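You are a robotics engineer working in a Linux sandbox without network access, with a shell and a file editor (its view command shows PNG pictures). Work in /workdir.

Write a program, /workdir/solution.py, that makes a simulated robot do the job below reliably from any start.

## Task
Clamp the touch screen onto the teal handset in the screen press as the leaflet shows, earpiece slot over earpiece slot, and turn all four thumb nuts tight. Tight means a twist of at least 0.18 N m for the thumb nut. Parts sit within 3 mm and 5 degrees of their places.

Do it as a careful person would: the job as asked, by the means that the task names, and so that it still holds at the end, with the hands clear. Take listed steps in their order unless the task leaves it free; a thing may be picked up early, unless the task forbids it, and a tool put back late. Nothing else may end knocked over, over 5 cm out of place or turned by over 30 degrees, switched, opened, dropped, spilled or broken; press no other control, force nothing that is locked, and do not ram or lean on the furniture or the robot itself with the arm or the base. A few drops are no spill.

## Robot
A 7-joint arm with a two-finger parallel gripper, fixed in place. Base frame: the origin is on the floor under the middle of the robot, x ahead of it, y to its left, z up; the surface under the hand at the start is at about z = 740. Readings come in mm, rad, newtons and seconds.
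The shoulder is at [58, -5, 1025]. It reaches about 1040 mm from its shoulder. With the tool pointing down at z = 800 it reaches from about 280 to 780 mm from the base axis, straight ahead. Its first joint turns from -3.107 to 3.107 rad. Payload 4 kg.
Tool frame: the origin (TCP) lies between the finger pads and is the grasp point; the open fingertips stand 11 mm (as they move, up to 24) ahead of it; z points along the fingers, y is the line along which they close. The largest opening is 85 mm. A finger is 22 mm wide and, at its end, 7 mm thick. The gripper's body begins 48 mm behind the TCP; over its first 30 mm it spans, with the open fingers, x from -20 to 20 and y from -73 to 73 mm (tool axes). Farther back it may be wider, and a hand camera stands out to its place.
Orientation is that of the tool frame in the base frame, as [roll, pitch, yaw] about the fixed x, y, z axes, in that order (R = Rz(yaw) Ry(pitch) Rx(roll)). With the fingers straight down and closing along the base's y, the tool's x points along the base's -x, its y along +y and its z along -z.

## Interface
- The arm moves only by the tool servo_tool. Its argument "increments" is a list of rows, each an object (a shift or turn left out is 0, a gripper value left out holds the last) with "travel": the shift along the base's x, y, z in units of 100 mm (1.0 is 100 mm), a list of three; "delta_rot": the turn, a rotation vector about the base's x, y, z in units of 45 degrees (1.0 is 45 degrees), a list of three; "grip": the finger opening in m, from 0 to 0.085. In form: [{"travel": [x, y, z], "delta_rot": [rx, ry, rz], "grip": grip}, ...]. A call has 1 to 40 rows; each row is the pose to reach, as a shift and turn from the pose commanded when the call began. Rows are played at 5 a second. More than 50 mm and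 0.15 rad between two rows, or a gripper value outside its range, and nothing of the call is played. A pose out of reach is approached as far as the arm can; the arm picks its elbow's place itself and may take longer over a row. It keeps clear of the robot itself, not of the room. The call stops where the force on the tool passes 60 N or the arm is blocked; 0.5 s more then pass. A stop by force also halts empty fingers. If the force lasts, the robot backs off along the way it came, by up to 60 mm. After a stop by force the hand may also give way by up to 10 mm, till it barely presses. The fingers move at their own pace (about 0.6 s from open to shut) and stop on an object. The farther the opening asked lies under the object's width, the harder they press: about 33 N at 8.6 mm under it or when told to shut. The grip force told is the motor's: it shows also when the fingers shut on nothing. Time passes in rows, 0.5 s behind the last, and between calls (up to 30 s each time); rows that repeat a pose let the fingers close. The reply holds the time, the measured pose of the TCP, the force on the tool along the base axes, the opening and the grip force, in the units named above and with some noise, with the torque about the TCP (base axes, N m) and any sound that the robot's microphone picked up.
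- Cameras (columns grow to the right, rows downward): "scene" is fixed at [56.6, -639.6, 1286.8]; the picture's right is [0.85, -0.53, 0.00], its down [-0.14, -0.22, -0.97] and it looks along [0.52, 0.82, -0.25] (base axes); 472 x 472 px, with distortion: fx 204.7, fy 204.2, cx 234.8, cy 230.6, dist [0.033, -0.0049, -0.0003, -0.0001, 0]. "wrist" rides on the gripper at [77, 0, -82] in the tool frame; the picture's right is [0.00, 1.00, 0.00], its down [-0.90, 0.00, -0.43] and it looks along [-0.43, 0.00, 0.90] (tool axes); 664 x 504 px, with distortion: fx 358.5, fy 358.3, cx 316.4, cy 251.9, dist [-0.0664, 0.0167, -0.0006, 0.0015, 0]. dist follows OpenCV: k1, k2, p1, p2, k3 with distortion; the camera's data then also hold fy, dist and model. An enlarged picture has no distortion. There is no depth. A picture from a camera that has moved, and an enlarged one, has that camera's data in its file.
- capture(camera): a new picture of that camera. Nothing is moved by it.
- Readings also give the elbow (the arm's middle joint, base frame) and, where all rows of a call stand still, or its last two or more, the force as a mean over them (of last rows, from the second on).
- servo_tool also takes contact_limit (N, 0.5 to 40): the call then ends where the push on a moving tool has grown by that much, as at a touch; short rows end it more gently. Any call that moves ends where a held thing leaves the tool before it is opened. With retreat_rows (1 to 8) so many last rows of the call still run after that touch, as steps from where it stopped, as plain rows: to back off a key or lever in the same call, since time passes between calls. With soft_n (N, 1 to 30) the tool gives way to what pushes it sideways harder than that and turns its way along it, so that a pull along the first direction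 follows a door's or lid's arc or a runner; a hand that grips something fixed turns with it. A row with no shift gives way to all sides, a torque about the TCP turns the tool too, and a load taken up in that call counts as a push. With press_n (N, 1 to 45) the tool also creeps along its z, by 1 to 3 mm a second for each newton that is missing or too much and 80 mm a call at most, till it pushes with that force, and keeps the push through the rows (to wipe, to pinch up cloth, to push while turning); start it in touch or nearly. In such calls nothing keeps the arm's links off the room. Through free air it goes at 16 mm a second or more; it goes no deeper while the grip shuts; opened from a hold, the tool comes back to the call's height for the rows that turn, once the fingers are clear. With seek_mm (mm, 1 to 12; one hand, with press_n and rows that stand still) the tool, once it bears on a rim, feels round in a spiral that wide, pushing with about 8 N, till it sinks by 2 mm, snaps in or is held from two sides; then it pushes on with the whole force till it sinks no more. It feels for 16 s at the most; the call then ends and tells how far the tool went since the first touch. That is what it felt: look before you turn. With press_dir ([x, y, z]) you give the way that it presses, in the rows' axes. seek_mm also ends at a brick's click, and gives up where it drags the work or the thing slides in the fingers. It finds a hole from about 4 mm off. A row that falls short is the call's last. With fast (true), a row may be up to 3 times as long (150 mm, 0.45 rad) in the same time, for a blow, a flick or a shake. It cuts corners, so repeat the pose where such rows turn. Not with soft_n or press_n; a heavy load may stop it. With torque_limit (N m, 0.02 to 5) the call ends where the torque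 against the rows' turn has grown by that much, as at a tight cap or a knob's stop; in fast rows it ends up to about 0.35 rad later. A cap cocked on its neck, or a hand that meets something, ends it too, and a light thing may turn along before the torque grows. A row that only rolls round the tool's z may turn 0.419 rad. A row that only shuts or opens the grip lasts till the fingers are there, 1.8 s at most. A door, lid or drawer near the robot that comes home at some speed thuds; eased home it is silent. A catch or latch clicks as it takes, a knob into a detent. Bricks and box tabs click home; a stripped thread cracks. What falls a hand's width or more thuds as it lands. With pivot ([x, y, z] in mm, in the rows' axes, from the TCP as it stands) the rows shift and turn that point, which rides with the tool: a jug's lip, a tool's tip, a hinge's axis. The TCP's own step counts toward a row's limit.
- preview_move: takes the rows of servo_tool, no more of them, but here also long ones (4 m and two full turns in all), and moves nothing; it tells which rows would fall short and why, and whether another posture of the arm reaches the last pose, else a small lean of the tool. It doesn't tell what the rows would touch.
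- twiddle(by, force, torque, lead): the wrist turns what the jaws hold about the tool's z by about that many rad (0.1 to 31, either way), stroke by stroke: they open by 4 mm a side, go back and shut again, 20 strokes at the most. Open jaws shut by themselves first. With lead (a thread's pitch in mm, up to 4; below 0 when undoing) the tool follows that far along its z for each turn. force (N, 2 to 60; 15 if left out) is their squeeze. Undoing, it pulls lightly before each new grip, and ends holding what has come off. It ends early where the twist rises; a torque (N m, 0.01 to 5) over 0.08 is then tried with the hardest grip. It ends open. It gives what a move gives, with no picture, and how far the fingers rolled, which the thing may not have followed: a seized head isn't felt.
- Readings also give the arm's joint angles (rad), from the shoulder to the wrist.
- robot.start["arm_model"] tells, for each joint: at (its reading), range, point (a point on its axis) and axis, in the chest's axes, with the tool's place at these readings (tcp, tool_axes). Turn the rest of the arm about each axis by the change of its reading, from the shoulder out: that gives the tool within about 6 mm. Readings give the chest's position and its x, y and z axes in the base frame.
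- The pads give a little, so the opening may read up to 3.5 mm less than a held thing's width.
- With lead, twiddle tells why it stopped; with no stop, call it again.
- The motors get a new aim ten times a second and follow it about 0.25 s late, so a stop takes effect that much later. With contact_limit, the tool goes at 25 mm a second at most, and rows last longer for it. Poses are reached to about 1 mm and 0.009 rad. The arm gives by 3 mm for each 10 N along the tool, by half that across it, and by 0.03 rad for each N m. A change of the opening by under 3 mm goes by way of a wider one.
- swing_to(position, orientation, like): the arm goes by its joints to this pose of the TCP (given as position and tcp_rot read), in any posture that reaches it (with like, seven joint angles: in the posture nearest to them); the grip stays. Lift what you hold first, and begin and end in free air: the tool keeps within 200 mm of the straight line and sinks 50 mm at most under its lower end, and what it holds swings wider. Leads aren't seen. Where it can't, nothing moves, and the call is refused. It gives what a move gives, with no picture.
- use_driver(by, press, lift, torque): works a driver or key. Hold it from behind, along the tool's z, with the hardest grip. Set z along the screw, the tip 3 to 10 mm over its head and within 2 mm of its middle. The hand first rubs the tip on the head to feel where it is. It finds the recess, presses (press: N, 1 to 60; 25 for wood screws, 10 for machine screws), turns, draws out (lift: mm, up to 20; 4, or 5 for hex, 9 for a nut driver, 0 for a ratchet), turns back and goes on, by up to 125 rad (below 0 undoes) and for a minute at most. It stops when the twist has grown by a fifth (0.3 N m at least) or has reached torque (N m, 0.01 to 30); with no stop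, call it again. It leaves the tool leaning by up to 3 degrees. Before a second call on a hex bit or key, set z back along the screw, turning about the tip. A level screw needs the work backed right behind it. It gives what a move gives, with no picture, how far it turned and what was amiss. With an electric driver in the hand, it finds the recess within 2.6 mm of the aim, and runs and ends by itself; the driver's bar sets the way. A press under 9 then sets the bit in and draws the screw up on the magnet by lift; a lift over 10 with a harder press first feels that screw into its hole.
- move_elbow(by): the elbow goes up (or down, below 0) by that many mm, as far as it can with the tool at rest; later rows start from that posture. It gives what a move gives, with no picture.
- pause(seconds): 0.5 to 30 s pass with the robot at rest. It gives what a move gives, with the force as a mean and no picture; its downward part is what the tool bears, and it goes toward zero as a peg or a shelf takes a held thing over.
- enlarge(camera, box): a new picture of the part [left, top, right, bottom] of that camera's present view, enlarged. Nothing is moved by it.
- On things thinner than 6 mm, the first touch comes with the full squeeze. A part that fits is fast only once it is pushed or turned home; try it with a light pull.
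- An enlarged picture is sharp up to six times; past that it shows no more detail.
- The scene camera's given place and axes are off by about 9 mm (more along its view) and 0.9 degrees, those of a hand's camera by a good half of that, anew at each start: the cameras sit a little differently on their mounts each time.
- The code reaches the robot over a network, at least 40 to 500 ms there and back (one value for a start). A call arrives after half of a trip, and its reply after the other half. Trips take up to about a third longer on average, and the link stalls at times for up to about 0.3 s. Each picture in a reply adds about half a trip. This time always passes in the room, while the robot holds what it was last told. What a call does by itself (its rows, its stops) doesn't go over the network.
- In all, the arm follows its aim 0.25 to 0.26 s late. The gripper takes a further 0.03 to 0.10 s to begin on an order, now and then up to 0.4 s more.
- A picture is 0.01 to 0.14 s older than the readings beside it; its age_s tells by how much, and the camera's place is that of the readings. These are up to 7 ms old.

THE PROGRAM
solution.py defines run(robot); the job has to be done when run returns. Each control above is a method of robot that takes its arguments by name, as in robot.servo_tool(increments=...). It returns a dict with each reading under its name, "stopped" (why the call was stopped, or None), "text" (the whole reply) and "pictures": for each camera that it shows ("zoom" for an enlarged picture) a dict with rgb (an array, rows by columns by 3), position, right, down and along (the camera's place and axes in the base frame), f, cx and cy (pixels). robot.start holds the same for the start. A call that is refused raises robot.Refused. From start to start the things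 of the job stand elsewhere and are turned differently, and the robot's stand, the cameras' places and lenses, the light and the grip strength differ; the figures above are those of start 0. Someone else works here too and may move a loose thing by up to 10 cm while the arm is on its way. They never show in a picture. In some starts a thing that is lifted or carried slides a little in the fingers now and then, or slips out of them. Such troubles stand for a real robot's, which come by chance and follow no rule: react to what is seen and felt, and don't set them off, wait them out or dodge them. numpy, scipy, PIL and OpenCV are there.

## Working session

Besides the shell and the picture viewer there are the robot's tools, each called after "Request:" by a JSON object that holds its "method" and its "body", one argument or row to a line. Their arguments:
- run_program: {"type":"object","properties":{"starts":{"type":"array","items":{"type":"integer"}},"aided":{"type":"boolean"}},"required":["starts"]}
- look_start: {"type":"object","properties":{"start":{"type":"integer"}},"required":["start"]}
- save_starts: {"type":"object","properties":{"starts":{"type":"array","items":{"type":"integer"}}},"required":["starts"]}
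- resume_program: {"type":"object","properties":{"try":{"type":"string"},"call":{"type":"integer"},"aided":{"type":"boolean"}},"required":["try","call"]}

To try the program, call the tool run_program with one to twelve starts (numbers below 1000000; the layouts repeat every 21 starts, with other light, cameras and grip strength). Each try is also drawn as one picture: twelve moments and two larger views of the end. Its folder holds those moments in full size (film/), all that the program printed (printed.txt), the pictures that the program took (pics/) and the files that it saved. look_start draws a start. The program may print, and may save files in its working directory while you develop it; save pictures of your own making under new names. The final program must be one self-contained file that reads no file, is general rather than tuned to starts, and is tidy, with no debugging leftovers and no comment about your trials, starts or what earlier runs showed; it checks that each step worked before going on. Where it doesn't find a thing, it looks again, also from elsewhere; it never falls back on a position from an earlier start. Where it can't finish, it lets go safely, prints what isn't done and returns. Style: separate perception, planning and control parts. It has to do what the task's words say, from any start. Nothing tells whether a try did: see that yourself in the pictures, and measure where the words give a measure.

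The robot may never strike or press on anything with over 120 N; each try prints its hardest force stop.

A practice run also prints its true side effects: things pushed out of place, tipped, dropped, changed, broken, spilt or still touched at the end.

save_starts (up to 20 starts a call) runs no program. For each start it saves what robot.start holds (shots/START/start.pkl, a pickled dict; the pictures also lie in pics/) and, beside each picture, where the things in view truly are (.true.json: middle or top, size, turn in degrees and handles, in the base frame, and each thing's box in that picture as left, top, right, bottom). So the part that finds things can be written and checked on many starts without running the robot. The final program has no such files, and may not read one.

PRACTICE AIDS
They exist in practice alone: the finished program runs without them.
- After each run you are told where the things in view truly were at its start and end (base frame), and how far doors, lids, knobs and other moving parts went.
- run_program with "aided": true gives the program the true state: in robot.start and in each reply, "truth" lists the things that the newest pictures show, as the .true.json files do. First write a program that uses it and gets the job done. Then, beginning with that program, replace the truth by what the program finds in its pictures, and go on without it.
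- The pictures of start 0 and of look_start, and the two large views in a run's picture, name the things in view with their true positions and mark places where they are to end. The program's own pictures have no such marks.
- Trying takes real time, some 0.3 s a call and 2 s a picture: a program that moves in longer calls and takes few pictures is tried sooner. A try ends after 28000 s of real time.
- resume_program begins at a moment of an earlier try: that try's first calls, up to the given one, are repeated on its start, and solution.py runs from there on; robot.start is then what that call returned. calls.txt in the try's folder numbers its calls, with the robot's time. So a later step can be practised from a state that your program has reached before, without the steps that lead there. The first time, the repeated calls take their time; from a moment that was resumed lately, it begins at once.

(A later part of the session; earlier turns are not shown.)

```bash
cd /workdir; cat src/v_nuts.py src/n_plan.py
```

```text
LEAD = 1.0 / (2 * np.pi)  # mm that a nut sinks per rad
STIFFNESS = 2.2  # N per mm that the arm gives along the tool


@dataclass
class Thread:
    """A nut on its stud, and the height of its underside in the base's frame."""
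    seat: Seat
    height: float
    tight: bool = False

    def pose(self, bench):
        return bench.base.T @ pose((*self.seat.T[:2, 3], self.height))

    @property
    def way(self):
        """How far the nut stands over its seat."""
        return self.height - self.seat.T[2, 3]


class Spanner:
    """Turns the thumb nuts with the fingers, stroke by stroke."""

    OPEN = 38.0
    SNUG, ENOUGH, TIGHT = 0.15, 0.27, 0.42  # N m; a weak grip can't give the last of these
    SLIP = 0.0115  # N m that the fingers surely pass to a nut, per N of grip

    def __init__(self, arm, bench, scout, hand):
        self.arm, self.bench, self.scout, self.hand = arm, bench, scout, hand

    def stroke_at(self, place):
        stroke = plan_stroke(place, self.bench)
        if stroke is None:
            raise Setback("a stud is out of reach")
        return stroke

    def twist(self, nut, angle, pace, lead=LEAD, **options):
        """Turns the hand clockwise about a nut's axis, by a pace (rad) a row. Returns how far, and if all the way."""
        start, axis = self.arm.aim, nut[:3, 2]
        count = int(np.ceil(abs(angle) / pace))
        poses = [shifted(turned_about(start, nut[:3, 3], -axis * a), -axis * a * lead)
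                 for a in np.linspace(0, angle, count + 1)[1:]]
        whole = self.arm.follow(poses, twist=1.02 * pace, **options)
        half = count // 2
        return angle * (half + 1) / count - turn_vector(self.arm.pose @ inverse(poses[half])) @ axis, whole

    def engage(self, seat, target, stroke):
        """Sets the held nut on its stud and turns it until it holds. Returns the nut, let go of."""
        arm, hand = self.arm, self.hand
        for attempt in range(3):
            tool, _ = hand.line_up(seat, target)
            place = self.scout.place_of(seat)
            axis = place[:3, 2]
            if not arm.lower(shifted(tool, axis * (THREAD_TOP - 2.5 - seat.T[2, 3])), 5, 3.8) or attempt:
                hand.seek()
            hand.check_load()
            arm.line(shifted(arm.aim, -axis * (5 - arm.force @ axis) / STIFFNESS))
            turned, whole = self.twist(place, stroke.heading(place, arm.aim) - stroke.end, 0.13, torque_limit=self.SNUG)
            if not whole:
                self.twist(place, -max(turned, 0.2), 0.13)
            elif self.holds(axis):
                nut = hand.leave()
                nut.T = place @ pose(UP * (THREAD_TOP - turned * LEAD - seat.T[2, 3]))
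                return nut
            hand.draw_out()
        raise Setback("the nut doesn't take the thread")

    def holds(self, axis):
        """Whether the nut in the fingers stays on its stud under a light pull."""
        arm, start = self.arm, self.arm.pose
        for _ in range(6):
            pull = -arm.force @ axis
            if (arm.pose - start)[:3, 3] @ axis > 2.5:
                break
            if pull > 4:
                arm.line(shifted(arm.aim, -axis * pull / STIFFNESS))
                return True
            arm.line(shifted(arm.aim, axis * (6.5 - pull) / STIFFNESS))
        self.hand.check_load()
        return False

    def approach(self, thread, angle):
        """Brings the open fingers round a nut, ready to turn it by an angle. Returns the stroke and the nut's height."""
        arm, bench = self.arm, self.bench
        stroke = self.stroke_at(thread.pose(bench))
        heading = stroke.beginning(angle)
        arm.travel(stroke.tool(thread.pose(bench), heading), bench, grip=self.OPEN)
        self.scout.track_press()
        height = self.seen_height(thread)
        if arm.feel(stroke.tool(thread.pose(bench), heading), 6) > 4:
            raise Setback("the fingers met something beside a nut")
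        return stroke, height

    def seen_height(self, thread):
        nut = self.scout.sight_on_stud(thread.pose(self.bench))
        if not nut.sure:
            raise Setback(f"{thread.seat.label} can't be made out on its stud")
        return (inverse(self.bench.base.T) @ nut.part.T)[2, 3]

    def turn(self, thread, stroke, angle, torque, pace):
        """Turns a nut that is between the fingers by an angle at most. Returns how far, and whether it resisted."""
        arm, total = self.arm, 0.0
        quick = 0.4 if stroke.pitch == 0 else 0.13
        while total < angle - 0.1:
            nut, start = thread.pose(self.bench), stroke.beginning(angle - total)
            if arm.opening < self.OPEN - 3:
                arm.grip(self.OPEN)
            back = stroke.heading(nut, arm.aim) - start
            if abs(back) > 0.05:
                self.twist(nut, back, quick, lead=0)
            arm.settle(stroke.tool(nut, start), tolerance=0.6, tries=3)
            if not self.hand.close_on(NUT):
                arm.grip(self.OPEN)
                raise Setback("the fingers missed a nut on its stud")
            limit = min(torque, max(self.SLIP * arm.state["gripper_force"], self.ENOUGH))
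            turned, whole = self.twist(nut, min(angle - total, start - stroke.end), min(pace, quick), torque_limit=limit)
            total += turned
            thread.height -= turned * LEAD
            if not whole:
                return total, True
        return total, False

    def let_go(self):
        self.arm.grip(self.OPEN)
        self.hand.rise()

    def run_down(self, thread):
        """Spins a nut down to just over its collar. Tells whether it has followed the fingers there."""
        angle = (thread.way - 0.1) / LEAD
        stroke, before = self.approach(thread, angle)
        turned, _ = self.turn(thread, stroke, angle, self.SNUG, 0.4)
        self.let_go()
        self.scout.track_press()
        lag = turned * LEAD - (before - self.seen_height(thread))
        if lag > 1.5:
            thread.height += lag
        return thread.way < 1.2

    def tighten(self, thread, angle):
        """Goes to a nut and turns it on by an angle at most. Returns how far it went."""
        stroke, _ = self.approach(thread, angle)
        turned, thread.tight = self.turn(thread, stroke, angle, self.TIGHT, 0.08)
        self.let_go()
        return turned


@dataclass(eq=False)
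class Seat:
    """A part's place in the base's frame, and the height at which it meets what guides it there."""
    shape: Shape
    T: np.ndarray
    entry: float
    label: str


def leaflet_steps():
    """The seats in the order of the leaflet."""
    seats = [Seat(MOULD, pose(UP * 16), 24, "the mould on its pins")]
    seats += [Seat(shape, pose(UP * z), 44, f"the {shape.name} in the mould")
              for shape, z in ((HANDSET, 24), (SCREEN, 31), (PAD, 34), (PLATE, 40))]
    seats += [Seat(BAR, flat_pose(x, 0, 50, np.pi / 2), STUD_TOP, f"clamp bar {k}") for k, x in ((1, 38), (2, -38))]
    return seats + [Seat(shape, flat_pose(x, y, z), STUD_TOP, f"{shape.name} {k}")
                    for shape, z in ((COLLAR, 62), (NUT, 71)) for k, (x, y) in enumerate(STUDS, 1)]


def equal_poses(shape, T):
    """The poses that look the same as this one."""
    count = 24 if shape.round else shape.symmetry
    return [spun(T, 2 * np.pi * k / count) for k in range(count)]


def nearest_equal(shape, place, T):
    """Of the poses in which a part fills a place, the one nearest to a pose."""
    if shape.round:
        return pose(place[:3, 3], turn(swing(T[:3, 2], place[:3, 2])) @ T[:3, :3])
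    return min(equal_poses(shape, place), key=lambda equal: gap(equal, T)[1])


def fills(part, place):
    """Whether a part lies in a place, well within what the job allows. A nut may be anywhere on the thread."""
    if part.shape is NUT:
        place = place @ pose(UP * np.clip((inverse(place) @ part.T)[2, 3], 0, 4.8))
    distance, angle = gap(part.T, nearest_equal(part.shape, place, part.T))
    return distance < 2.2 and angle < (5 if part.shape.round else 3) * DEG


def hand_pose(shape, middle, underside, heading, pitch):
    """The tool pose that grips a part at a point, with the fingers closing level across the heading."""
    R = turn(UP * heading) @ turn([0, pitch, 0]) @ downward(0)
    anchor = np.array([7 * np.tanh(pitch / 0.35), 0, fingertip(shape.grip_width) - 4])
    slope = abs(np.sin(pitch))
    lowest = underside + shape.grip_height - (4 * slope if shape.size[2] < 8 else 0)
    height = lowest + slope * (11 - abs(anchor[0])) + 4 * np.cos(pitch)
    return pose(np.r_[middle[:2], height] - R @ anchor, R)


def touches(tool, opening, tops, margin):
    """Whether the hand, coming down to a pose, passes within a margin of things whose tops are these points."""
    lowest = apply(tool, hand_corners(opening))[:, 2].min()
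    tops = tops[(tops[:, 2] > lowest - margin) & (np.linalg.norm(tops[:, :2] - tool[:2, 3], axis=1) < 150)]
    local, below = apply(inverse(tool), tops), -1e5 * tool[2, :3]
    return len(tops) > 0 and any(solid.hides(local, below, margin).any() for solid in hand_solids(opening))


def crowding(tool, opening, tops, bench, least):
    """A cost for how closely the hand passes other things; infinite under the least margin."""
    corners = apply(tool, hand_corners(opening))
    if bench.intrusion(corners) > -6 or corners[:, 2].min() < bench.table - 8 or touches(tool, opening, tops, least):
        return np.inf
    return 0.8 * touches(tool, opening, tops, least + 2.5)


def release_height(shape, held, target):
    """How far over its target a part has to be let go for the fingertips to stay off what it is to lie on."""
    tip, y = fingertip(shape.grip_width), shape.grip_width / 2
    tips = apply(inverse(held), at_height(box(-11, 11, -y, y), tip))
    return max(0.4 - tips[:, 2].min(), 0.0)


def release_opening(shape):
    return shape.grip_width + 9


def placing_cost(shape, held, target, tops, bench, margin=4.0):
    """The cost of setting a held part down at a target from above."""
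    tool = shifted(target @ inverse(held), UP * release_height(shape, held, target))
    cost = max(strain(tool), strain(shifted(tool, UP * (bench.table + STUD_TOP + 15 - target[2, 3]))))
    if np.isfinite(cost):
        cost += crowding(tool, release_opening(shape), tops[tops[:, 2] > target[2, 3] + 1], bench, margin)
    return cost


@dataclass
class Grasp:
    tool: np.ndarray
    opening: float
    held: np.ndarray  # the part in the tool frame, squared by the pads
    cost: float
    target: np.ndarray = None


PITCHES = np.radians([0, 6, -6, 11, -11, 16, -16, 21, -21, 27, -27, 33, -33, 39, -39, 46, -46, 53, -53, 60, -60])


def grasps(part, pitches, exact):
    """The grasps that the arm can reach. Exact ones leave the part as it lies; others may let the pads square it."""
    shape, T = part.shape, part.T
    on_side = tilt_of(T) > 60 * DEG
    headings = yaw_of(T) + np.linspace(0, 2 * np.pi, 24 if shape.round else 2, endpoint=False)
    skews = [0] if shape.round or exact else np.radians([0, 7, -7, 14, -14])
    offsets = [0] if shape.round else [0, 8, -8, 16, -16, 24, -24]
    for heading, skew, offset in itertools.product(headings, skews, offsets):
        across = turn(UP * (heading + skew))[:, 1]
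        roll = abs(across @ T[:3, 2])
        if (exact and (roll > 0.06 or tilt_of(T) > 7 * DEG)) or (shape.round and roll > 0.2):
            continue
        if shape.round:
            x = unit(np.cross(across, T[:3, 2]))
            squared = pose(T[:3, 3], np.c_[x, np.cross(T[:3, 2], x), T[:3, 2]])
        else:
            squared = turned_about(T, part.middle, swing(T[:3, 1], across * np.sign(across @ T[:3, 1])))
        middle = part.middle + offset * T[:3, 0]
        underside = middle[2] - (shape.radius if on_side else shape.size[2] / 2 * T[2, 2])
        width = (shape.grip_width + 22 * abs(np.sin(skew))) / np.cos(skew) + (0 if shape.round else roll * shape.size[2])
        for pitch in pitches:
            tool = hand_pose(shape, middle, underside, heading + skew, pitch)
            if stretch(tool) < REACH:
                cost = max(strain(tool), strain(shifted(tool, UP * 55)))
                cost += (offset / 20) ** 2 + (skew / 0.12) ** 2 + (5 * roll if shape.round else 0)
                if np.isfinite(cost):
                    for slack, extra in ((13, 0.0), (7, 0.7)):
                        yield Grasp(tool, width + slack, inverse(tool) @ squared, cost + extra)


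def plan_transfer(part, targets, bench, exact, pitches=PITCHES):
    """The best grasp of a part together with one of its targets; None if there is no way."""
    tops, standing = bench.tops(), bench.tops(but=part)
    best, known = None, {}
    for grasp in sorted(grasps(part, pitches, exact), key=lambda g: g.cost):
        if best is not None and grasp.cost >= best.cost:
            break
        key = grasp.held.round(2).tobytes()
        if key not in known:
            known[key] = best_target(part.shape, grasp.held, targets, standing, bench)
        cost, grasp.target = known[key]
        grasp.cost += cost
        if grasp.cost < (np.inf if best is None else best.cost):
            grasp.cost += crowding(grasp.tool, grasp.opening, tops, bench, 1.2)
            if grasp.cost < (np.inf if best is None else best.cost):
                best = grasp
    return best


def best_target(shape, held, targets, tops, bench):
    """The cheapest of the targets for a held part, after its cost."""
    best = (np.inf, None)
    for least, target in sorted(((strain(T @ inverse(held)), T) for T in targets), key=lambda pair: pair[0]):
        if least >= best[0]:
            break
        best = min(best, (placing_cost(shape, held, target, tops, bench), target), key=lambda pair: pair[0])
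    return best


def parking_places(shape, bench, count=24):
    """Level poses on plain, free parts of the table, within easy reach."""
    others = KDTree(np.vstack([part.skin[:, :2] for part in bench.parts]))
    half = shape.size[:2] / 2 + (14 if shape.round else np.array([8, 14]))
    footprint = at_height(patch(box(-half[0], half[0], -half[1], half[1]), 5), 0)
    places = []
    for azimuth, distance in itertools.product(np.arange(-20, 100, 2.5) * DEG, range(380, 661, 20)):
        for yaw in [0] if shape.round else np.radians([45, 90, 135]):
            T = flat_pose(*from_polar(azimuth, distance, 0)[:2, 3], bench.table, azimuth + yaw)
            points = apply(T, footprint)
            if bench.floor_plan.distance(points).max() < 0:
                room = others.query(points[:, :2], distance_upper_bound=30)[0].min()
                if room > 6:
                    colours = bench.mosaic.colour[bench.mosaic.cells(points)]
                    spread = np.ptp(np.percentile(colours, (2, 98), axis=0), axis=0).max() / (colours.mean() + 20)
                    places.append((spread + 0.01 * max(30 - room, 0) + abs(distance - 540) / 2000, T))
    places = [T for _, T in sorted(places, key=lambda pair: pair[0])]
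    if shape.round:
        return [T for place in places[:2] for T in equal_poses(shape, place)]
    return [spun(T, flip) for T in places[:count // 2] for flip in (0, np.pi)]


@dataclass
class Stroke:
    """How the hand turns a nut: its lean, and the headings (in the seat's frame) that it turns from and to."""
    pitch: float
    start: float
    end: float

    def tool(self, nut, heading):
        return nut @ hand_pose(NUT, np.zeros(3), 0, heading, self.pitch)

    def beginning(self, angle):
        """The heading from which to turn by an angle, or as far as one stroke goes."""
        return min((self.start + self.end + angle) / 2, self.start)

    def heading(self, nut, tool):
        middle = (self.start + self.end) / 2
        return middle + wrap(yaw_of(inverse(nut) @ tool) - middle)


def plan_stroke(seat, bench):
    """The longest clockwise stroke at a seat with the least lean; None if the seat is out of reach."""
    headings = bearing(seat[:3, 3])[0] - yaw_of(seat) + np.linspace(2.05, -2.05, 83)
    for pitch in -np.radians([0, 6, 11, 16, 21, 27]):
        tools = [Stroke(pitch, 0, 0).tool(seat, heading) for heading in headings]
        free = [np.isfinite(strain(T, REACH - 10)) and bench.intrusion(apply(T, hand_corners(40))) < -6 for T in tools]
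        run = max((list(group) for good, group in itertools.groupby(range(len(free)), free.__getitem__) if good),
                  key=len, default=[0])
        if headings[run[0]] - headings[run[-1]] > 1.9:
            return Stroke(pitch, headings[run[0]], headings[run[-1]])
    return None
```

```bash
cd /workdir; cat src/b_view.py src/c_fit.py
```

```text
# ======================================================================================
# Perception
# ======================================================================================

class View:
    """One picture of the hand camera, with what the hand was doing when it was taken."""

    def __init__(self, picture, opening, rig):
        self.rgb = picture["rgb"]
        self.focal = np.array([picture["f"], picture.get("fy", picture["f"])], float)
        self.centre = np.array([picture["cx"], picture["cy"]], float)
        self.dist = np.array(picture.get("dist", np.zeros(5)), float)
        self.reported = reported_camera(picture)
        self.rig = rig
        self.size = np.array(self.rgb.shape[1::-1])
        self.fingers, self._tensors = finger_solids(round(opening, 1)), {}

    @property
    def camera(self):
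        return self.reported @ self.rig.correction

    @property
    def tool(self):
        return self.reported @ inverse(self.rig.mount)

    def project(self, points):
        q = apply(inverse(self.camera), points)
        depth = np.maximum(q[..., 2], 1.0)
        x, y = np.clip(q[..., 0] / depth, -2, 2), np.clip(q[..., 1] / depth, -2, 2)
        k1, k2, p1, p2, k3 = self.dist
        r = x * x + y * y
        bounded = np.minimum(r, 1.6)
        g = 1 + bounded * (k1 + bounded * (k2 + bounded * k3))
        bent = np.stack([x * g + 2 * p1 * x * y + p2 * (r + 2 * x * x),
                         y * g + p1 * (r + 2 * y * y) + 2 * p2 * x * y], axis=-1)
        return bent * self.focal + self.centre

    def rays(self, pixels):
        """Unit sight lines through pixels, in the camera's frame."""
        K = np.array([[self.focal[0], 0, self.centre[0]], [0, self.focal[1], self.centre[1]], [0, 0, 1]])
        flat = cv2.undistortPoints(np.asarray(pixels, float).reshape(-1, 1, 2), K, self.dist).reshape(-1, 2)
        return unit(at_height(flat, 1))

    def inside(self, pixels, margin=3):
        return np.all((pixels > margin) & (pixels < self.size - 1 - margin), axis=-1)

    def finger_mask(self):
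        mask = np.zeros(self.rgb.shape[:2], np.uint8)
        for solid in self.fingers:
            outline = cv2.convexHull(self.project(apply(self.tool, solid.corners)).astype(np.int32))
            cv2.fillConvexPoly(mask, outline, 1)
        return cv2.dilate(mask, np.ones((25, 25), np.uint8))

    def sees(self, points, others=()):
        """Whether each point is in the picture and hidden neither by the fingers nor by other things."""
        seen = self.inside(self.project(points))
        eye = self.camera[:3, 3]
        for solids, T in [(self.fingers, self.tool)] + [(part.shape.solids, part.T) for part in others]:
            back = inverse(T)
            local, local_eye = apply(back, points), apply(back, eye)
            for solid in solids:
                seen &= ~solid.hides(local, local_eye, grow=0.6 if solids is self.fingers else 0.0)
        return seen

    def colours(self, points):
        columns, rows = np.rint(self.project(points)).astype(int).T
        return self.rgb[rows, columns]

    def from_above(self, grid):
        """The picture resampled on a grid of points, the pixels it came from, and where it is valid."""
        pixels = self.project(grid).astype(np.float32)
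        image = cv2.remap(self.rgb, pixels, None, cv2.INTER_LINEAR, borderMode=cv2.BORDER_REPLICATE)
        covered = cv2.remap(self.finger_mask(), pixels, None, cv2.INTER_NEAREST)
        return image, pixels, self.inside(pixels) & (covered == 0)

    def tensor(self, blur):
        """The colour gradient's structure tensor at a blur (pixels), in contrast per blur width."""
        if blur not in self._tensors:
            self._tensors[blur] = structure_tensor(self.rgb, blur)
        return self._tensors[blur]


def reported_camera(picture):
    u, _, vt = np.linalg.svd(np.c_[picture["right"], picture["down"], picture["along"]])
    return pose(picture["position"], u @ vt)


def structure_tensor(rgb, blur):
    mix = np.array([[0.3, 0.4, 0.3], [0.8, -0.8, 0], [0.45, 0.45, -0.9]], np.float32)
    level = cv2.GaussianBlur(cv2.transform(np.log(rgb.astype(np.float32) + 25), mix), (0, 0), blur)
    gain = 2.5 * np.hypot(blur, 0.8) / 8
    gx, gy = (cv2.Sobel(level, cv2.CV_32F, *order, scale=gain) for order in ((1, 0), (0, 1)))
    return np.dstack([cv2.transform(a * b, np.ones((1, 3), np.float32)) for a, b in ((gx, gx), (gx, gy), (gy, gy))])


def level_grid(low, high, step, z):
    x, y = np.meshgrid(np.arange(low[0], high[0], step), np.arange(low[1], high[1], step))
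    return np.dstack([x, y, np.full_like(x, z, dtype=float)])


@dataclass
class Rig:
    """The hand camera: its stated place on the tool, and the correction that its pictures call for."""
    mount: np.ndarray
    correction: np.ndarray = field(default_factory=pose)
    samples: int = 0

    def note(self, mount):
        """Averages the stated place over the readings."""
        self.samples += 1
        self.mount = between(self.mount, mount, 1 / self.samples)


def top_features(view, z):
    """Corner features of the view as seen from above: places on the level z, sight lines, descriptors."""
    middle = view.camera[:3, 3] + view.camera[:3, 2] * (z - view.camera[2, 3]) / view.camera[2, 2]
    step = np.linalg.norm(middle - view.camera[:3, 3]) / view.focal[0] * 0.75
    grid = level_grid(middle - 440 * step, middle + 440 * step, step, z)
    image, pixels, valid = view.from_above(grid)
    grey = cv2.cvtColor(image, cv2.COLOR_RGB2GRAY)
    sift = cv2.SIFT_create(contrastThreshold=0.008, enable_precise_upscale=True)
    found = sift.detect(grey, cv2.erode(valid.astype(np.uint8), np.ones((15, 15), np.uint8)))
    found = sorted({k.pt: k for k in found if k.size < 14}.values(), key=lambda k: -k.response)[:1500]
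    if len(found) < 2:
        return None
    for k in found:
        k.angle = 0
    found, descriptors = sift.compute(grey, found)
    spots = np.array([k.pt for k in found])
    places = at_height(grid[0, 0, :2] + spots * step, z)
    return places, view.rays(view.project(places)), descriptors


def best_matches(a, b, allowed):
    """Index pairs of descriptors that are each other's clear best among the allowed pairs."""
    cost = np.sqrt(np.maximum((a * a).sum(1)[:, None] + (b * b).sum(1)[None] - 2 * a @ b.T, 0))
    cost[~allowed] = 1e3
    best, ranked = cost.argmin(axis=1), np.partition(cost, 1, axis=1)
    good = (ranked[:, 0] < 250) & (ranked[:, 0] < 0.75 * ranked[:, 1])
    good &= cost.argmin(axis=0)[best] == np.arange(len(a))
    return np.nonzero(good)[0], best[good]


def cross_rays(eye_a, ray_a, eye_b, ray_b):
    """Where pairs of sight lines come closest, and by how much they miss each other (mm at 250 mm)."""
    normal = np.cross(ray_a, ray_b)
    length = np.linalg.norm(normal, axis=1) + 1e-9
    span = eye_b - eye_a
    reach_a, reach_b = ((np.cross(span, ray) * normal).sum(axis=1) / length ** 2 for ray in (ray_b, ray_a))
    miss = (normal * span).sum(axis=1) / length
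    return eye_a + ray_a * reach_a[:, None], miss * 350 / np.maximum(np.hypot(reach_a, reach_b), 100)


def calibrate(views, rig, z):
    """Sets the camera correction under which the sight lines to common features meet. Returns these points."""
    features = [(view, top_features(view, z)) for view in views]
    rows = []
    for (va, a), (vb, b) in itertools.combinations([f for f in features if f[1] is not None], 2):
        if np.linalg.norm(va.reported[:3, 3] - vb.reported[:3, 3]) > 40:
            near = np.hypot(*(a[0][:, None, k] - b[0][None, :, k] for k in (0, 1))) < 28
            rows += [(va.reported, a[1][i], vb.reported, b[1][j]) for i, j in zip(*best_matches(a[2], b[2], near))]
    if len(rows) < 40:
        return np.zeros((0, 3))
    cam_a, ray_a, cam_b, ray_b = (np.array(column) for column in zip(*rows))
    spread = np.array([5, 5, 5, 0.008, 0.008, 0.008])

    def meet(x):
        A, B = (cam @ pose(x[:3], turn(x[3:])) for cam in (cam_a, cam_b))
        return cross_rays(A[:, :3, 3], np.einsum("nij,nj->ni", A[:, :3, :3], ray_a),
                          B[:, :3, 3], np.einsum("nij,nj->ni", B[:, :3, :3], ray_b))

    x = np.zeros(6)
    for width in (4.0, 1.5, 0.6, 0.3):
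        x = least_squares(lambda x: np.r_[meet(x)[1], 0.3 * width * x / spread], x,
                          loss="cauchy", f_scale=width, x_scale=spread).x
    rig.correction = pose(x[:3], turn(x[3:]))
    points, miss = meet(x)
    return points[np.abs(miss) < 0.5]


def table_height(points, expected):
    """The lowest level near the expected one that many of the points lie on."""
    levels = expected + np.arange(-20, 20, 0.5)
    counts = (np.abs(points[:, 2, None] - levels) < 1).sum(axis=0)
    level = levels[np.argmax(counts >= 0.3 * counts.max())]
    return float(np.median(points[np.abs(points[:, 2] - level - 0.5) < 2, 2]))


@dataclass
class Leaflet:
    """The sheet that stands at the back. Its x points into it and its y along its foot."""
    T: np.ndarray
    half_width: float

    def intrusion(self, points):
        """How far the deepest of the points lies behind the sheet; below 0 in front of it or beside it."""
        local = apply(inverse(self.T), points)
        return np.max(local[..., 0] - 2 * np.maximum(np.abs(local[..., 1]) - self.half_width, 0))


def find_leaflet(views, table):
    """Fits a leaning plane to the features that stand well over the table in a row of views. None without one."""
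    sift, features, points = cv2.SIFT_create(contrastThreshold=0.015), [], [np.zeros((0, 3))]
    for view in views:
        found, descriptors = sift.detectAndCompute(cv2.cvtColor(view.rgb, cv2.COLOR_RGB2GRAY), 1 - view.finger_mask())
        if len(found) > 1:
            features.append((view.camera[:3, 3], view.rays([k.pt for k in found]) @ view.camera[:3, :3].T, descriptors))
    for (eye_a, rays_a, a), (eye_b, rays_b, b) in zip(features, features[1:]):
        i, j = best_matches(a, b, np.abs(unit(np.cross(eye_b - eye_a, rays_a)) @ rays_b.T) < 0.005)
        points.append(cross_rays(eye_a, rays_a[i], eye_b, rays_b[j])[0])
    points = np.vstack(points)
    points = points[(points[:, 2] > table + 20) & (points[:, 2] < table + 260)]
    if len(points) < 15:
        return None
    sheet = points[:0]
    for yaw, lean in itertools.product(np.arange(-90, 135) * DEG, np.arange(10, 41, 5) * DEG):
        depth = points @ turn(UP * yaw) @ [np.cos(lean), 0, -np.sin(lean)]
        near = np.abs(depth[:, None] - depth) < 3.5
        sheet = max(sheet, points[near[near.sum(axis=1).argmax()]], key=len)
    if len(sheet) < 15:
        return None
    middle = sheet.mean(axis=0)
    normal = np.linalg.svd(sheet - middle)[2][2]
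    normal *= np.sign(normal[:2] @ middle[:2])
    along = unit(np.cross(UP, normal))
    left, right = np.percentile((sheet - middle) @ along, (4, 96))
    return Leaflet(pose(middle + along * (left + right) / 2, np.c_[normal, along, np.cross(normal, along)]),
                   min((right - left) / 2 + 70, 250))


BLURS = (0.8, 1.2, 1.8, 2.7, 4.0, 6.0, 9.0)


@dataclass
class Fit:
    T: np.ndarray
    support: float
    count: int


def edge_profiles(view, points, tangents, reach):
    """Edge strength across each model edge, for offsets up to three times reach (mm) to either side."""
    pixels = view.project(points)
    ahead = view.project(points + 0.2 * tangents) - pixels
    normals = unit(ahead[:, ::-1] * (1, -1))
    scale = view.focal[0] / np.median(apply(inverse(view.camera), points)[:, 2])
    reach = max(reach, 0.8 / scale)
    blur = min(BLURS, key=lambda b: abs(np.log(b / (0.4 * reach * scale))))
    offsets = np.linspace(-3, 3, 25) * reach
    probes = (pixels[:, None] + normals[:, None] * (offsets * scale)[None, :, None]).astype(np.float32)
    xx, xy, yy = np.moveaxis(cv2.remap(view.tensor(blur), probes, None, cv2.INTER_LINEAR), 2, 0)
    nx, ny = normals[:, :1], normals[:, 1:]
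    across = np.maximum(xx * nx * nx + 2 * xy * nx * ny + yy * ny * ny, 0)
    strength = np.sqrt(across) * (across / (xx + yy + 1e-7)) ** 3
    return strength, offsets, normals, scale, reach


def nearest_edges(strength, offsets, reach):
    """For each profile the offset of its most likely edge, and the trust in it."""
    left, middle, right = strength[:, :-2], strength[:, 1:-1], strength[:, 2:]
    merit = np.where((middle >= left) & (middle > right), middle / (middle + 0.12), 0)
    merit = merit * np.exp(-0.5 * (offsets[1:-1] / (1.2 * reach)) ** 2)
    rows, k = np.arange(len(merit)), merit.argmax(axis=1)
    a, b, c = left[rows, k], middle[rows, k], right[rows, k]
    fine = np.clip(0.5 * (a - c) / np.minimum(a - 2 * b + c, -1e-9), -0.5, 0.5)
    return offsets[k + 1] + fine * (offsets[1] - offsets[0]), merit[rows, k]


def visible_edges(shape, T, view, others):
    points, tangents, weights = shape.edges(apply(inverse(T), view.camera[:3, 3]))
    seen = view.sees(apply(T, points), others)
    return points[seen], tangents[seen], weights[seen]


def fit(shape, start, views, reach, slack=(10, 10, 10, 0.5, 0.5, 0.5), others=(), axes=None, finest=0.25):
    """Moves a part's model until its edges lie on those of the pictures.

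    reach is how far (mm) edges are sought at first. slack is the expected departure from the start,
    as shifts along and turns about the given axes, or the part's own.
    """
    T, middle = start.copy(), pose(UP * shape.size[2] / 2)
    frame = np.kron(np.eye(2), np.eye(3) if axes is None else start[:3, :3].T @ axes)
    stiffness = frame / np.square(slack) @ frame.T
    support, count = 0.0, 0
    while True:
        edges = [(view, *visible_edges(shape, T, view, others)) for view in views]
        edges = [edge for edge in edges if len(edge[1]) > 8]
        if not edges:
            return Fit(T, 0.0, 0)
        for _ in range(3):
            off = inverse(start @ middle) @ T @ middle
            H, g = stiffness, -stiffness @ np.r_[off[:3, 3], turn_vector(off)]
            trusts = []
            for view, local, tangents, weights in edges:
                points, tangents = apply(T, local), tangents @ T[:3, :3].T
                strength, offsets, normals, scale, used = edge_profiles(view, points, tangents, reach)
                error, trust = nearest_edges(strength, offsets, used)
                moved = view.project(points[:, None] + 0.1 * T[:3, :3].T) - view.project(points)[:, None]
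                slope = (moved * normals[:, None]).sum(axis=2) / (0.1 * scale)
                J = np.c_[slope, np.cross(local - middle[:3, 3], slope)]
                w = weights * trust / (4 * used ** 2)
                H, g = H + (J.T * w) @ J, g + (J.T * w) @ error
                trusts.append((trust, weights))
            step = np.linalg.solve(H, g)
            T = T @ middle @ pose(step[:3], turn(step[3:])) @ inverse(middle)
        trust, weights = (np.concatenate(column) for column in zip(*trusts))
        support, count = np.average(trust, weights=weights), len(trust)
        if reach <= finest:
            return Fit(T, support, count)
        reach = max(0.6 * reach, finest)
```

```bash
cd /workdir; cat src/d_find.py src/e_know.py src/m_kin.py; cat dev/trace.py; cat dev/c.sh
```

```text
class Mosaic:
    """Views fused into one picture from above, at the height of the parts' tops."""

    STEP = 1.5

    def __init__(self, views, low, high, z):
        self.low, self.z = np.array(low, float), z
        grid = level_grid(low, high, self.STEP, z)
        colour, total = np.zeros(grid.shape, np.float32), np.full(grid.shape[:2], 1e-9, np.float32)
        edges = np.zeros(grid.shape[:2], np.complex64)
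        for view in views:
            image, _, valid = view.from_above(grid)
            sight = view.camera[:3, 3] - grid
            distance = np.linalg.norm(sight, axis=2)
            fade = np.minimum(cv2.distanceTransform(valid.astype(np.uint8), cv2.DIST_L1, 3) / 10, 1)
            weight = (fade * (sight[..., 2] / distance) ** 6 * (300 / distance) ** 2).astype(np.float32)
            xx, xy, yy = np.moveaxis(structure_tensor(image, 0.8), 2, 0)
            strength = np.sqrt(xx + yy)
            edges += weight * (xx - yy + 2j * xy) / (strength * (strength + 0.15) + 1e-6)
            colour += weight[..., None] * image
            total += weight
        self.colour, self.edges, self.seen = colour / total[..., None], edges / total, total > 0.01

    def cells(self, points):
        cells = np.rint((np.asarray(points)[..., :2] - self.low) / self.STEP).astype(int)
        return np.clip(cells[..., 1], 0, self.seen.shape[0] - 1), np.clip(cells[..., 0], 0, self.seen.shape[1] - 1)

    def candidates(self, shape, count):
        """The flat poses at which the outline of a shape's top matches best, with their scores."""
        top = np.abs(shape.points[:, 2] - shape.size[2]) < 1
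        size = [fft.next_fast_len(n) for n in self.seen.shape]
        spectrum = fft.fft2(ndimage.gaussian_filter(self.edges * self.seen, 0.7), size)
        steps = 1 if shape.symmetry > 2 else int(shape.radius * 1.6 / shape.symmetry)
        best, angles = np.zeros(size, np.float32), np.zeros(size, np.float32)
        for yaw in np.arange(steps) * 2 * np.pi / shape.symmetry / steps:
            R = turn(UP * yaw)
            cells = np.rint(shape.points[top] @ R.T / self.STEP).astype(int)
            tangents = shape.tangents[top] @ R.T
            template = np.zeros(size, np.complex64)
            np.add.at(template, (cells[:, 1], cells[:, 0]),
                      -shape.weights[top] * (tangents[:, 0] + 1j * tangents[:, 1]) ** 2)
            score = fft.ifft2(spectrum * np.conj(fft.fft2(template))).real / shape.weights[top].sum()
            angles[score > best] = yaw
            best = np.maximum(best, score)
        rows, columns = np.nonzero((best == ndimage.maximum_filter(best, 11)) & (best > 0.05))
        order = np.argsort(-best[rows, columns])[:count]
        return [(flat_pose(*(self.low + self.STEP * np.array([c, r])), self.z - shape.size[2], angles[r, c]), best[r, c])
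                for r, c in zip(rows[order], columns[order])]


def share_of(tints, colours):
    return np.any([tint.holds(colours) for tint in tints], axis=0).mean()


def likeness(shape, T, views, others=()):
    """How well the views show a part's colours at a pose, from 0 to 1."""
    shares = []
    for spots, tints in shape.marks:
        spots = apply(T, spots)
        colours = np.vstack([view.colours(spots[view.sees(spots, others)]) for view in views])
        if len(colours) > 4:
            shares.append(share_of(tints, colours))
    return np.prod(shares) if shares else 0.0


def best_views(part, views, count):
    """The views that show a part whole, from near and from above."""
    def merit(view):
        sight = view.camera[:3, 3] - part.middle
        return view.sees(part.corners).mean() ** 3 * sight[2] ** 2 / np.linalg.norm(sight) ** 3

    ranked = sorted(((merit(view), k) for k, view in enumerate(views)), reverse=True)
    return [views[k] for score, k in ranked[:count] if score > 0.15 * ranked[0][0]]


def either_way(shape, T):
    """The pose and, for a part whose ends differ, the same end for end."""
    return [T, spun(T, np.pi)] if shape.symmetry == 1 or shape is BASE else [T]


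@dataclass
class Sighting:
    part: Part
    support: float
    likeness: float

    @property
    def merit(self):
        return self.support * min(1.0, 0.3 + self.likeness)

    @property
    def sure(self):
        return self.support > 0.38 and self.likeness > 0.3


def sight(shape, start, views, others, reach, **options):
    result = fit(shape, start, views, reach, others=others, **options)
    return Sighting(Part(shape, result.T), result.support, likeness(shape, result.T, views, others))


def surest(sightings):
    return max(sightings, key=lambda sighting: sighting.merit)


def examine(part, views, others):
    """How a part lies, from close views of its place: flat, unless a tipped pose explains them better."""
    shape, T = part.shape, part.T
    top = UP * shape.size[2]
    level = turned_about(T, apply(T, top), swing(T[:3, 2], UP))
    rigid = (10, 10, 10, 0.002, 0.002 if shape.round else 0.1, 0.5)
    flat = surest(sight(shape, start, views, others, 3.5, slack=rigid) for start in either_way(shape, level))
    T = flat.part.T
    flat = surest([flat] + [sight(shape, shifted(T, UP * z), views, others, 1.5, slack=rigid) for z in (-2.5, 2.5)])
    if shape.round:
        tips = at_height(np.vstack([circle(18 * DEG, sides=4), circle(33 * DEG, sides=8)]), 0)
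    else:
        tips = np.outer([20 * DEG, -20 * DEG], T[:3, 0]) if shape is BAR else []
    tipped = surest(sight(shape, start, views, others, 2.5) for start in (part.T, flat.part.T))
    upward = unit(np.mean([view.camera[:3, 3] for view in views], axis=0) - T[:3, 3])
    for rise in (0, 6, -4, 11):
        if rise == 0 or max(flat.merit, tipped.merit) < (0.6 if shape.round else 0.5):
            starts = [shifted(turned_about(T, apply(T, top), tip), rise * upward) for tip in tips]
            tipped = surest([tipped] + [sight(shape, start, views, others, 2.5) for start in starts])
    tipped = surest([tipped, sight(shape, tipped.part.T, views, others, 1.5)])
    slight = tipped.part.T[:3, 2] @ flat.part.T[:3, 2] > np.cos(3.2 * DEG)
    return tipped if tipped.merit > flat.merit + (0.08 if slight else 0.025) else flat


def coincide(a, b):
    """Whether two sightings claim the same surface."""
    return any(np.mean(KDTree(p.skin).query(q.skin)[0] < 6) > 0.3 for p, q in ((a, b), (b, a)))


def candidate_sightings(shape, mosaic, views, bench):
    spots, tints = shape.marks[0]
    for T, score in mosaic.candidates(shape, 25 if shape.round else 6):
        if score > 0.2 and share_of(tints, mosaic.colour[mosaic.cells(apply(T, spots))]) > 0.3:
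            part = Part(shape, T)
            near, beside = best_views(part, views, 5), bench.around(part)
            if near:
                yield surest(sight(shape, start, near, beside, 5, slack=(6, 6, 10, 0.2, 0.2, 0.2), finest=0.6)
                             for start in either_way(shape, T))


def neighbours(part, parts):
    return [other for other in parts if other is not part
            and np.linalg.norm(other.middle - part.middle) < other.shape.radius + part.shape.radius + 90]


@dataclass
class Bench:
    """What is known of the workplace."""
    table: float
    leaflet: Leaflet = None
    mosaic: Mosaic = None
    base: Part = None
    loose: list = field(default_factory=list)
    built: list = field(default_factory=list)  # parts in the press, with poses in the base's frame
    bumps: list = field(default_factory=list)  # points at which the fingertips met something unseen
    floor_plan: Solid = None  # the part of the table that is known to be there

    @property
    def press(self):
        if self.base is None:
            return []
        return [self.base] + [Part(part.shape, self.base.T @ part.T) for part in self.built]

    @property
    def parts(self):
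        return self.press + self.loose

    def around(self, part):
        """The things that may hide some of a part; a base carries what is built on it."""
        if part.shape is BASE:
            return neighbours(part, self.loose) + [Part(rider.shape, part.T @ rider.T) for rider in self.built]
        return neighbours(part, self.parts)

    def tops(self, but=None):
        """Points on the tops of all that is in the hand's way."""
        return np.vstack([np.zeros((0, 3)), *self.bumps] + [part.skin for part in self.parts if part is not but])

    def intrusion(self, points):
        return -np.inf if self.leaflet is None else self.leaflet.intrusion(points)

    def recognise(self, wanted, mosaics, views):
        """The parts that best explain the views: at most the wanted number of each shape, the surest first."""
        known, found = self.parts, []
        sightings = [s for shape in wanted for mosaic in mosaics for s in candidate_sightings(shape, mosaic, views, self)]
        for sighting in sorted(sightings, key=lambda s: -s.merit):
            part = sighting.part
            if (sighting.merit > (0.25 if part.shape.round else 0.34) and sighting.likeness > 0.3
                    and sum(other.shape is part.shape for other in found) < wanted[part.shape]
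                    and part.T[2, 3] > self.table - 8 and self.intrusion(part.middle) < -8
                    and not any(coincide(part, other) for other in neighbours(part, known + found))):
                found.append(part)
        return found


# ======================================================================================
# Planning
# ======================================================================================

SHOULDER = np.array([60.0, 0.0, 1025.0])
UPPER_ARM, FOREARM, HAND = 420.8, 314.4, 309.5
REACH = 728.0


def downward(yaw):
    """The tool's axes with the fingers straight down and the camera on the side that yaw names."""
    return turn(UP * yaw) @ np.diag([1.0, -1.0, -1.0])


def bearing(point):
    """Azimuth of a point about the shoulder, and its level distance from it."""
    x, y = np.asarray(point)[:2] - SHOULDER[:2]
    return np.arctan2(y, x), np.hypot(x, y)


def stretch(T):
    """Distance from the shoulder to the wrist for a tool pose."""
    return np.linalg.norm(T[..., :3, 3] - HAND * T[..., :3, 2] - SHOULDER, axis=-1)


def joint_angles(T):
    """The arm's joint angles for a tool pose, with the elbow up."""
    wrist = T[:3, 3] - HAND * T[:3, 2] - SHOULDER
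    d, azimuth = np.linalg.norm(wrist), np.arctan2(wrist[1], wrist[0])
    outward = np.array([np.cos(azimuth), np.sin(azimuth), 0])
    elbow = np.arccos(np.clip((d * d - UPPER_ARM ** 2 - FOREARM ** 2) / (2 * UPPER_ARM * FOREARM), -1, 1))
    lift = np.arccos(wrist[2] / d) - np.arctan2(FOREARM * np.sin(elbow), UPPER_ARM + FOREARM * np.cos(elbow))
    forearm = np.sin(lift + elbow) * outward + np.cos(lift + elbow) * UP
    hinge = unit(np.cross(forearm, T[:3, 2]))

    def angle(a, b, axis):
        return np.arctan2(np.cross(a, b) @ axis, a @ b)

    return np.array([azimuth, lift, 0, elbow, angle(np.cross(UP, outward), hinge, -forearm),
                     np.arccos(np.clip(forearm @ T[:3, 2], -1, 1)), angle(hinge, -T[:3, 1], -T[:3, 2])])


def to_polar(T):
    """A tool pose as azimuth, distance, height, and yaw and lean relative to the azimuth."""
    azimuth, distance = bearing(T[:3, 3])
    lean = swing(-UP, T[:3, 2])
    x = turn(-lean) @ T[:3, 0]
    return np.array([azimuth, distance, T[2, 3], wrap(np.arctan2(x[1], x[0]) - azimuth),
                     *(turn(-UP * azimuth) @ lean)[:2]])


def from_polar(azimuth, distance, z, yaw=0.0, side_lean=0.0, back_lean=0.0):
    R = turn(UP * azimuth) @ turn([side_lean, back_lean, 0]) @ downward(yaw)
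    return pose((SHOULDER[0] + distance * np.cos(azimuth), SHOULDER[1] + distance * np.sin(azimuth), z), R)


def strain(T, reach=REACH):
    """How awkward a tool pose is for the arm; infinite where it can't be held."""
    length = stretch(T)
    if length > reach:
        return np.inf
    q, yaw = joint_angles(T), to_polar(T)[3]
    if q[3] > 2.4 or abs(q[4]) > 1.7 or not 0.35 < q[5] < 1.9 or max(abs(q[6]), abs(yaw), 1.5 * abs(q[6] - yaw)) > 2.8:
        return np.inf
    lean = np.arccos(np.clip(-T[2, 2], -1, 1))
    return (lean / 0.5) ** 2 + 0.3 * (q[6] / 2) ** 4 + max(length - 705, 0) / 50


def within_reach(T):
    """The pose, drawn in towards the shoulder if it is too far."""
    wrist = T[:3, 3] - HAND * T[:3, 2] - SHOULDER
    excess = np.hypot(*wrist[:2]) - np.sqrt(max(REACH ** 2 - wrist[2] ** 2, 0))
    return shifted(T, -max(excess, 0) * unit(wrist * (1, 1, 0)))


def path(a, b):
    """Poses that lead round the shoulder from one polar pose to another."""
    d = b - a
    length = abs(d[0]) * max(a[1], b[1]) + np.hypot(d[1], d[2])
    angle = abs(d[0] + d[3]) + np.hypot(d[4], d[5]) + abs(d[0]) * max(np.hypot(*a[4:]), np.hypot(*b[4:]))
    count = max(1, int(np.ceil(max(length / 40, angle / 0.13))))
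    return [from_polar(*(a + d * k / count)) for k in range(count + 1)]


def aloft(T, outline, bench):
    """The nearest pose at which the outline of the hand and its load clears the press and the leaflet."""
    T = shifted(T, UP * max(bench.table + STUD_TOP + 28 - apply(T, outline)[:, 2].min(), 0))
    excess = bench.intrusion(apply(T, outline)) + 15
    if excess > 0:
        T = shifted(T, -excess * unit(bench.leaflet.T[:3, 0] * (1, 1, 0)))
    return within_reach(T)


def viewpoints(point, mount, height, offsets):
    """Tool poses from which the camera faces a point; offsets move it outward and to the left."""
    azimuth, distance = bearing(point)
    R = from_polar(azimuth, distance, 0, back_lean=-np.clip((distance - 560) / 7, 0, 38) * DEG)[:3, :3]
    return [within_reach(shifted(facing(point, R, mount, height), turn(UP * azimuth) @ (*offset, 0)))
            for offset in offsets]


def facing(point, R, mount, height):
    """The tool pose with these axes and at this height that shows a point in the picture, clear of the fingers."""
    camera, ray = R @ mount[:3, 3], R @ (mount[:3, 2] - 0.2 * mount[:3, 1])
    return pose(point + ray * (height + camera[2] - point[2]) / ray[2] - camera, R)


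def survey_poses(mount, table):
    """Four rounds of views: over the table, out to its back, from nearer, and about one spot."""
    over = [from_polar(az * DEG, 530, table + 260, 100 * DEG) for az in (0, 21, 42, 63, 84, 103)]
    out = [from_polar(az * DEG, 650, table + 230, back_lean=-32 * DEG) for az in (92, 75, 58, 41, 24, 7, -10)]
    near = [from_polar(az * DEG, 500, table + 150, -100 * DEG) for az in (-20, 0, 20, 40, 60, 80)]
    spot = from_polar(40 * DEG, 520, table)[:3, 3]
    stances = ((-90, 0, 0), (-90, -25, 0), (-30, 20, -20), (30, -20, -20), (90, 25, 0), (120, 0, 0), (120, -20, 0), (0, 0, 0))
    about = [facing(spot, from_polar(40 * DEG, 520, 0, *np.radians(stance))[:3, :3], mount, table + 135)
             for stance in stances]
    return over, out, near, about
import pickle as _pk, builtins as _b, traceback as _tb, time as _time
np.set_printoptions(suppress=True,precision=2,linewidth=200)
_T0=_time.time(); _LOG=open('trace.txt','w'); _VIEWS=[]; _J={'job':None,'n':0,'depth':0}; _STATES={}
def _vec(T): return np.r_[T[:3,3],turn_vector(T)/DEG]
def _log(*a): _b.print(*a,file=_LOG,flush=True)
def print(*a):
    j=_J['job']; t=j.arm.state.get('clock',0) if j else 0
    _log('>>>',*a)
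    if not str(a[0]).startswith('In place'): _b.print('%.0f'%t,*a)
_SKIP=('position','tcp_rot','ft_force','mean force','torque','width','gripper_force','joint angles','elbow','clock','stopped','text','truth','pictures','chest position','chest axes')
def _wrap(cls,name,after=None,before=None):
    f=getattr(cls,name)
    def g(self,*a,**k):
        if before: before(self,*a,**k)
        r=f(self,*a,**k)
        if after: after(self,r,*a,**k)
        return r
    setattr(cls,name,g)
import sys as _sys
def _who():
    f=_sys._getframe(2); n=[]
    while f is not None:
        c=f.f_code.co_name
        if c not in('g','play','follow','call','line','<genexpr>','<lambda>','<listcomp>','persist','work','run','fill','_after_call','_run','sight','surest') and f.f_code.co_filename==_who.__code__.co_filename: n.append(c)
        f=f.f_back
    return '/'.join(n[:3][::-1])
def _after_call(a,r,name,**k):
    s=a.state; _J['n']+=1; p=a.pose
    _log('%4d %6.1f %-28s %s r%d'%(_J['n'],s['clock'],_who(),name if name!='servo_tool' else '',len(k.get('increments',()))),p[:3,3],'y%.0f'%(yaw_of(p)/DEG),'F',a.force,'Mz',s['torque'][2],'w',s['width'],'gf',s['gripper_force'],("STOP "+s["stopped"][11:60] if s["stopped"] else ""),{x:str(v)[:150] for x,v in s.items() if x not in _SKIP and 'allow' not in x and 'stopped' not in x} or '')
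_wrap(Arm,'call',_after_call)
def _after_look(a,v,*p):
    v.index=len(_VIEWS); v.rec=dict(call=_J['n'],pic=_J['pic'],tag=_who(),focal=v.focal,centre=v.centre,dist=v.dist,reported=v.reported,opening=a.opening,rig=v.rig,items=[],truth=_J.get('truth')); _VIEWS.append(v.rec)
    _log('%4d look #%d'%(_J['n'],v.index),v.rec['tag'])
_wrap(Arm,'look',_after_look)
_fit=fit; _FITS=[]
def fit(shape,start,views,*a,**k):
    r=_fit(shape,start,views,*a,**k); w=_who()
    if 'examine' not in w and 'candidate' not in w and 'sight_on_stud' not in w:
        _log('       fit',shape.name,w,'moved',_vec(inverse(start)@r.T),'sup %.2f n %d'%(r.support,r.count))
        if hasattr(views[0],'rec'): views[0].rec['items'].append((shape.name,r.T))
    return r
_examine=examine
def examine(part,views,others):
    r=_examine(part,views,others)
    _log('       examine',part.shape.name,'at',r.part.T[:3,3],'yaw %.1f tilt %.1f'%(yaw_of(r.part.T)/DEG,tilt_of(r.part.T)/DEG),'moved',r.part.middle-part.middle,'sup %.2f lik %.2f'%(r.support,r.likeness))
    for v in views: v.rec['items'].append((part.shape.name,r.part.T))
    return r
def _seat_log(s,r,shape,T):
    _log('       in seat',shape.name,_vec(inverse(T)@r.part.T),'sup %.2f lik %.2f'%(r.support,r.likeness))
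_wrap(Scout,'sight_in_seat',_seat_log)
_wrap(Bench,'recognise',lambda b,r,*a:_log('       recognised',[(p.shape.name,p.middle.round().tolist()) for p in r]))
_wrap(Hand,'pick',before=lambda h,p,g:_log('       grasp',p.shape.name,'polar',to_polar(g.tool)*(1/DEG,1,1,1/DEG,1/DEG,1/DEG),'open %.0f cost %.1f'%(g.opening,g.cost),'held',_vec(g.held@pose(R=downward(0)))))
_wrap(Hand,'line_up',lambda h,r,s,t:_log('       lined up: off',(h.arm.pose[:3,3]-r[0][:3,3]),'goal z %.1f drop %.1f'%(r[0][2,3],r[1])))
_wrap(Spanner,'twist',lambda s,r,n,a,*x,**k:_log('       twist %.2f of %.2f'%(r[0],a),r[1]))
_wrap(Spanner,'seen_height',lambda s,r,t:_log('       height',t.seat.label,'seen %.2f believed %.2f'%(r,t.height)))
_wrap(Spanner,'tighten',lambda s,r,t,a:_log('       tightened',t.seat.label,'by %.2f height %.2f'%(r,t.height),t.tight))
_SH={s.name:s for s in (BASE,MOULD,HANDSET,SCREEN,PAD,PLATE,BAR,COLLAR,NUT)}
def _snap(j):
    b=j.bench; P=lambda L:[(p.shape.name,p.T.tolist()) for p in L]
    return dict(table=b.table,leaf=b.leaflet and (b.leaflet.T.tolist(),b.leaflet.half_width),base=b.base and b.base.T.tolist(),loose=P(b.loose),built=P(b.built),plan=b.floor_plan and b.floor_plan.corners[ConvexHull(b.floor_plan.corners).vertices].round(1).tolist(),
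        todo=len(j.todo),threads=[t.height for t in j.threads],mount=j.arm.rig.mount.tolist(),corr=j.arm.rig.correction.tolist(),over={k:(np.asarray(v).tolist()) for k,v in j.arm.overview.items() if k in('f','fy','cx','cy','dist','position','right','down','along')})
def _mark(j,*a):
    _STATES[_J['n']]=_snap(j); _log('=== state',_J['n'],j.todo[0].label if j.todo else 'tighten'); _dump()
_wrap(Job,'fill',before=_mark); _wrap(Job,'tighten',before=_mark); _wrap(Spanner,'run_down',before=lambda *a:_mark(_J['job']))
def _dump():
    _pk.dump([{**{k:v for k,v in r.items() if k!='rig'},'mount':r['rig'].mount,'corr':r['rig'].correction} for r in _VIEWS],open('views.pkl','wb')); _pk.dump(_STATES,open('states.pkl','wb'))
_init=Job.__init__
def _job_init(j,robot):
    S=globals().get('RESUME')
    if S:
        s=dict(robot.start); s['pictures']={'wrist':{**S['over'],'rgb':np.zeros((504,664,3),np.uint8)}}; robot.start=s
    class _R:
        def __getattr__(self,n):
            f=getattr(robot,n)
            if n not in('capture','enlarge'): return f
            def g(**k):
                r=f(**k); _J['truth']=r.get('truth'); _J['n']+=1; _J['pic']=_J.get('pic',0)+1
                return r
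            return g
    _init(j,_R()); _J['job']=j
    if S:
        b=j.bench; A=np.array; P=lambda L:[Part(_SH[n],A(T)) for n,T in L]; _J['n']=S['call']
        b.table=S['table']; b.leaflet=S['leaf'] and Leaflet(A(S['leaf'][0]),S['leaf'][1]); b.base=S['base'] and Part(BASE,A(S['base'])); b.loose=P(S['loose']); b.built=P(S['built']); b.floor_plan=Solid(S['plan'])
        seats=j.todo; j.threads=[Thread(s,h) for s,h in zip(seats[-4:],S['threads'])]; j.todo=seats[len(seats)-S['todo']:]
        j.arm.rig.mount=A(S['mount']); j.arm.rig.correction=A(S['corr']); j.arm.rig.samples=100; j.scout.base_in_doubt=b.base is None
        def ready():
            if S.get('mosaic'): b.mosaic=Mosaic(j.scout.views_from(survey_poses(j.arm.rig.mount,b.table)[0]),*Scout.AREA,b.table+15)
            return True
        j.get_ready=ready
Job.__init__=_job_init
_run=run
def run(robot):
    try: _run(robot)
    except Exception: _log(_tb.format_exc()); raise
    finally: _dump(); _log('cpu',_time.process_time(),'wall',_time.time()-_T0,_time.strftime('%H:%M'))
# usage: c.sh run pattern before after [nth]
awk -v pat="$2" -v b=$3 -v a=$4 -v nth=${5:-1} '!/look #|settle/{L[++n]=$0; if($0~pat && ++k==nth) at=n} END{for(i=at-b;i<=at+a;i++) print L[i]}' runs/$1/trace.txt | sed 's/STOP.*/STOP/; s/insert\/line_up\///; s/engage\/line_up\///; s/  */ /g' | cut -c1-${W:-150}
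```

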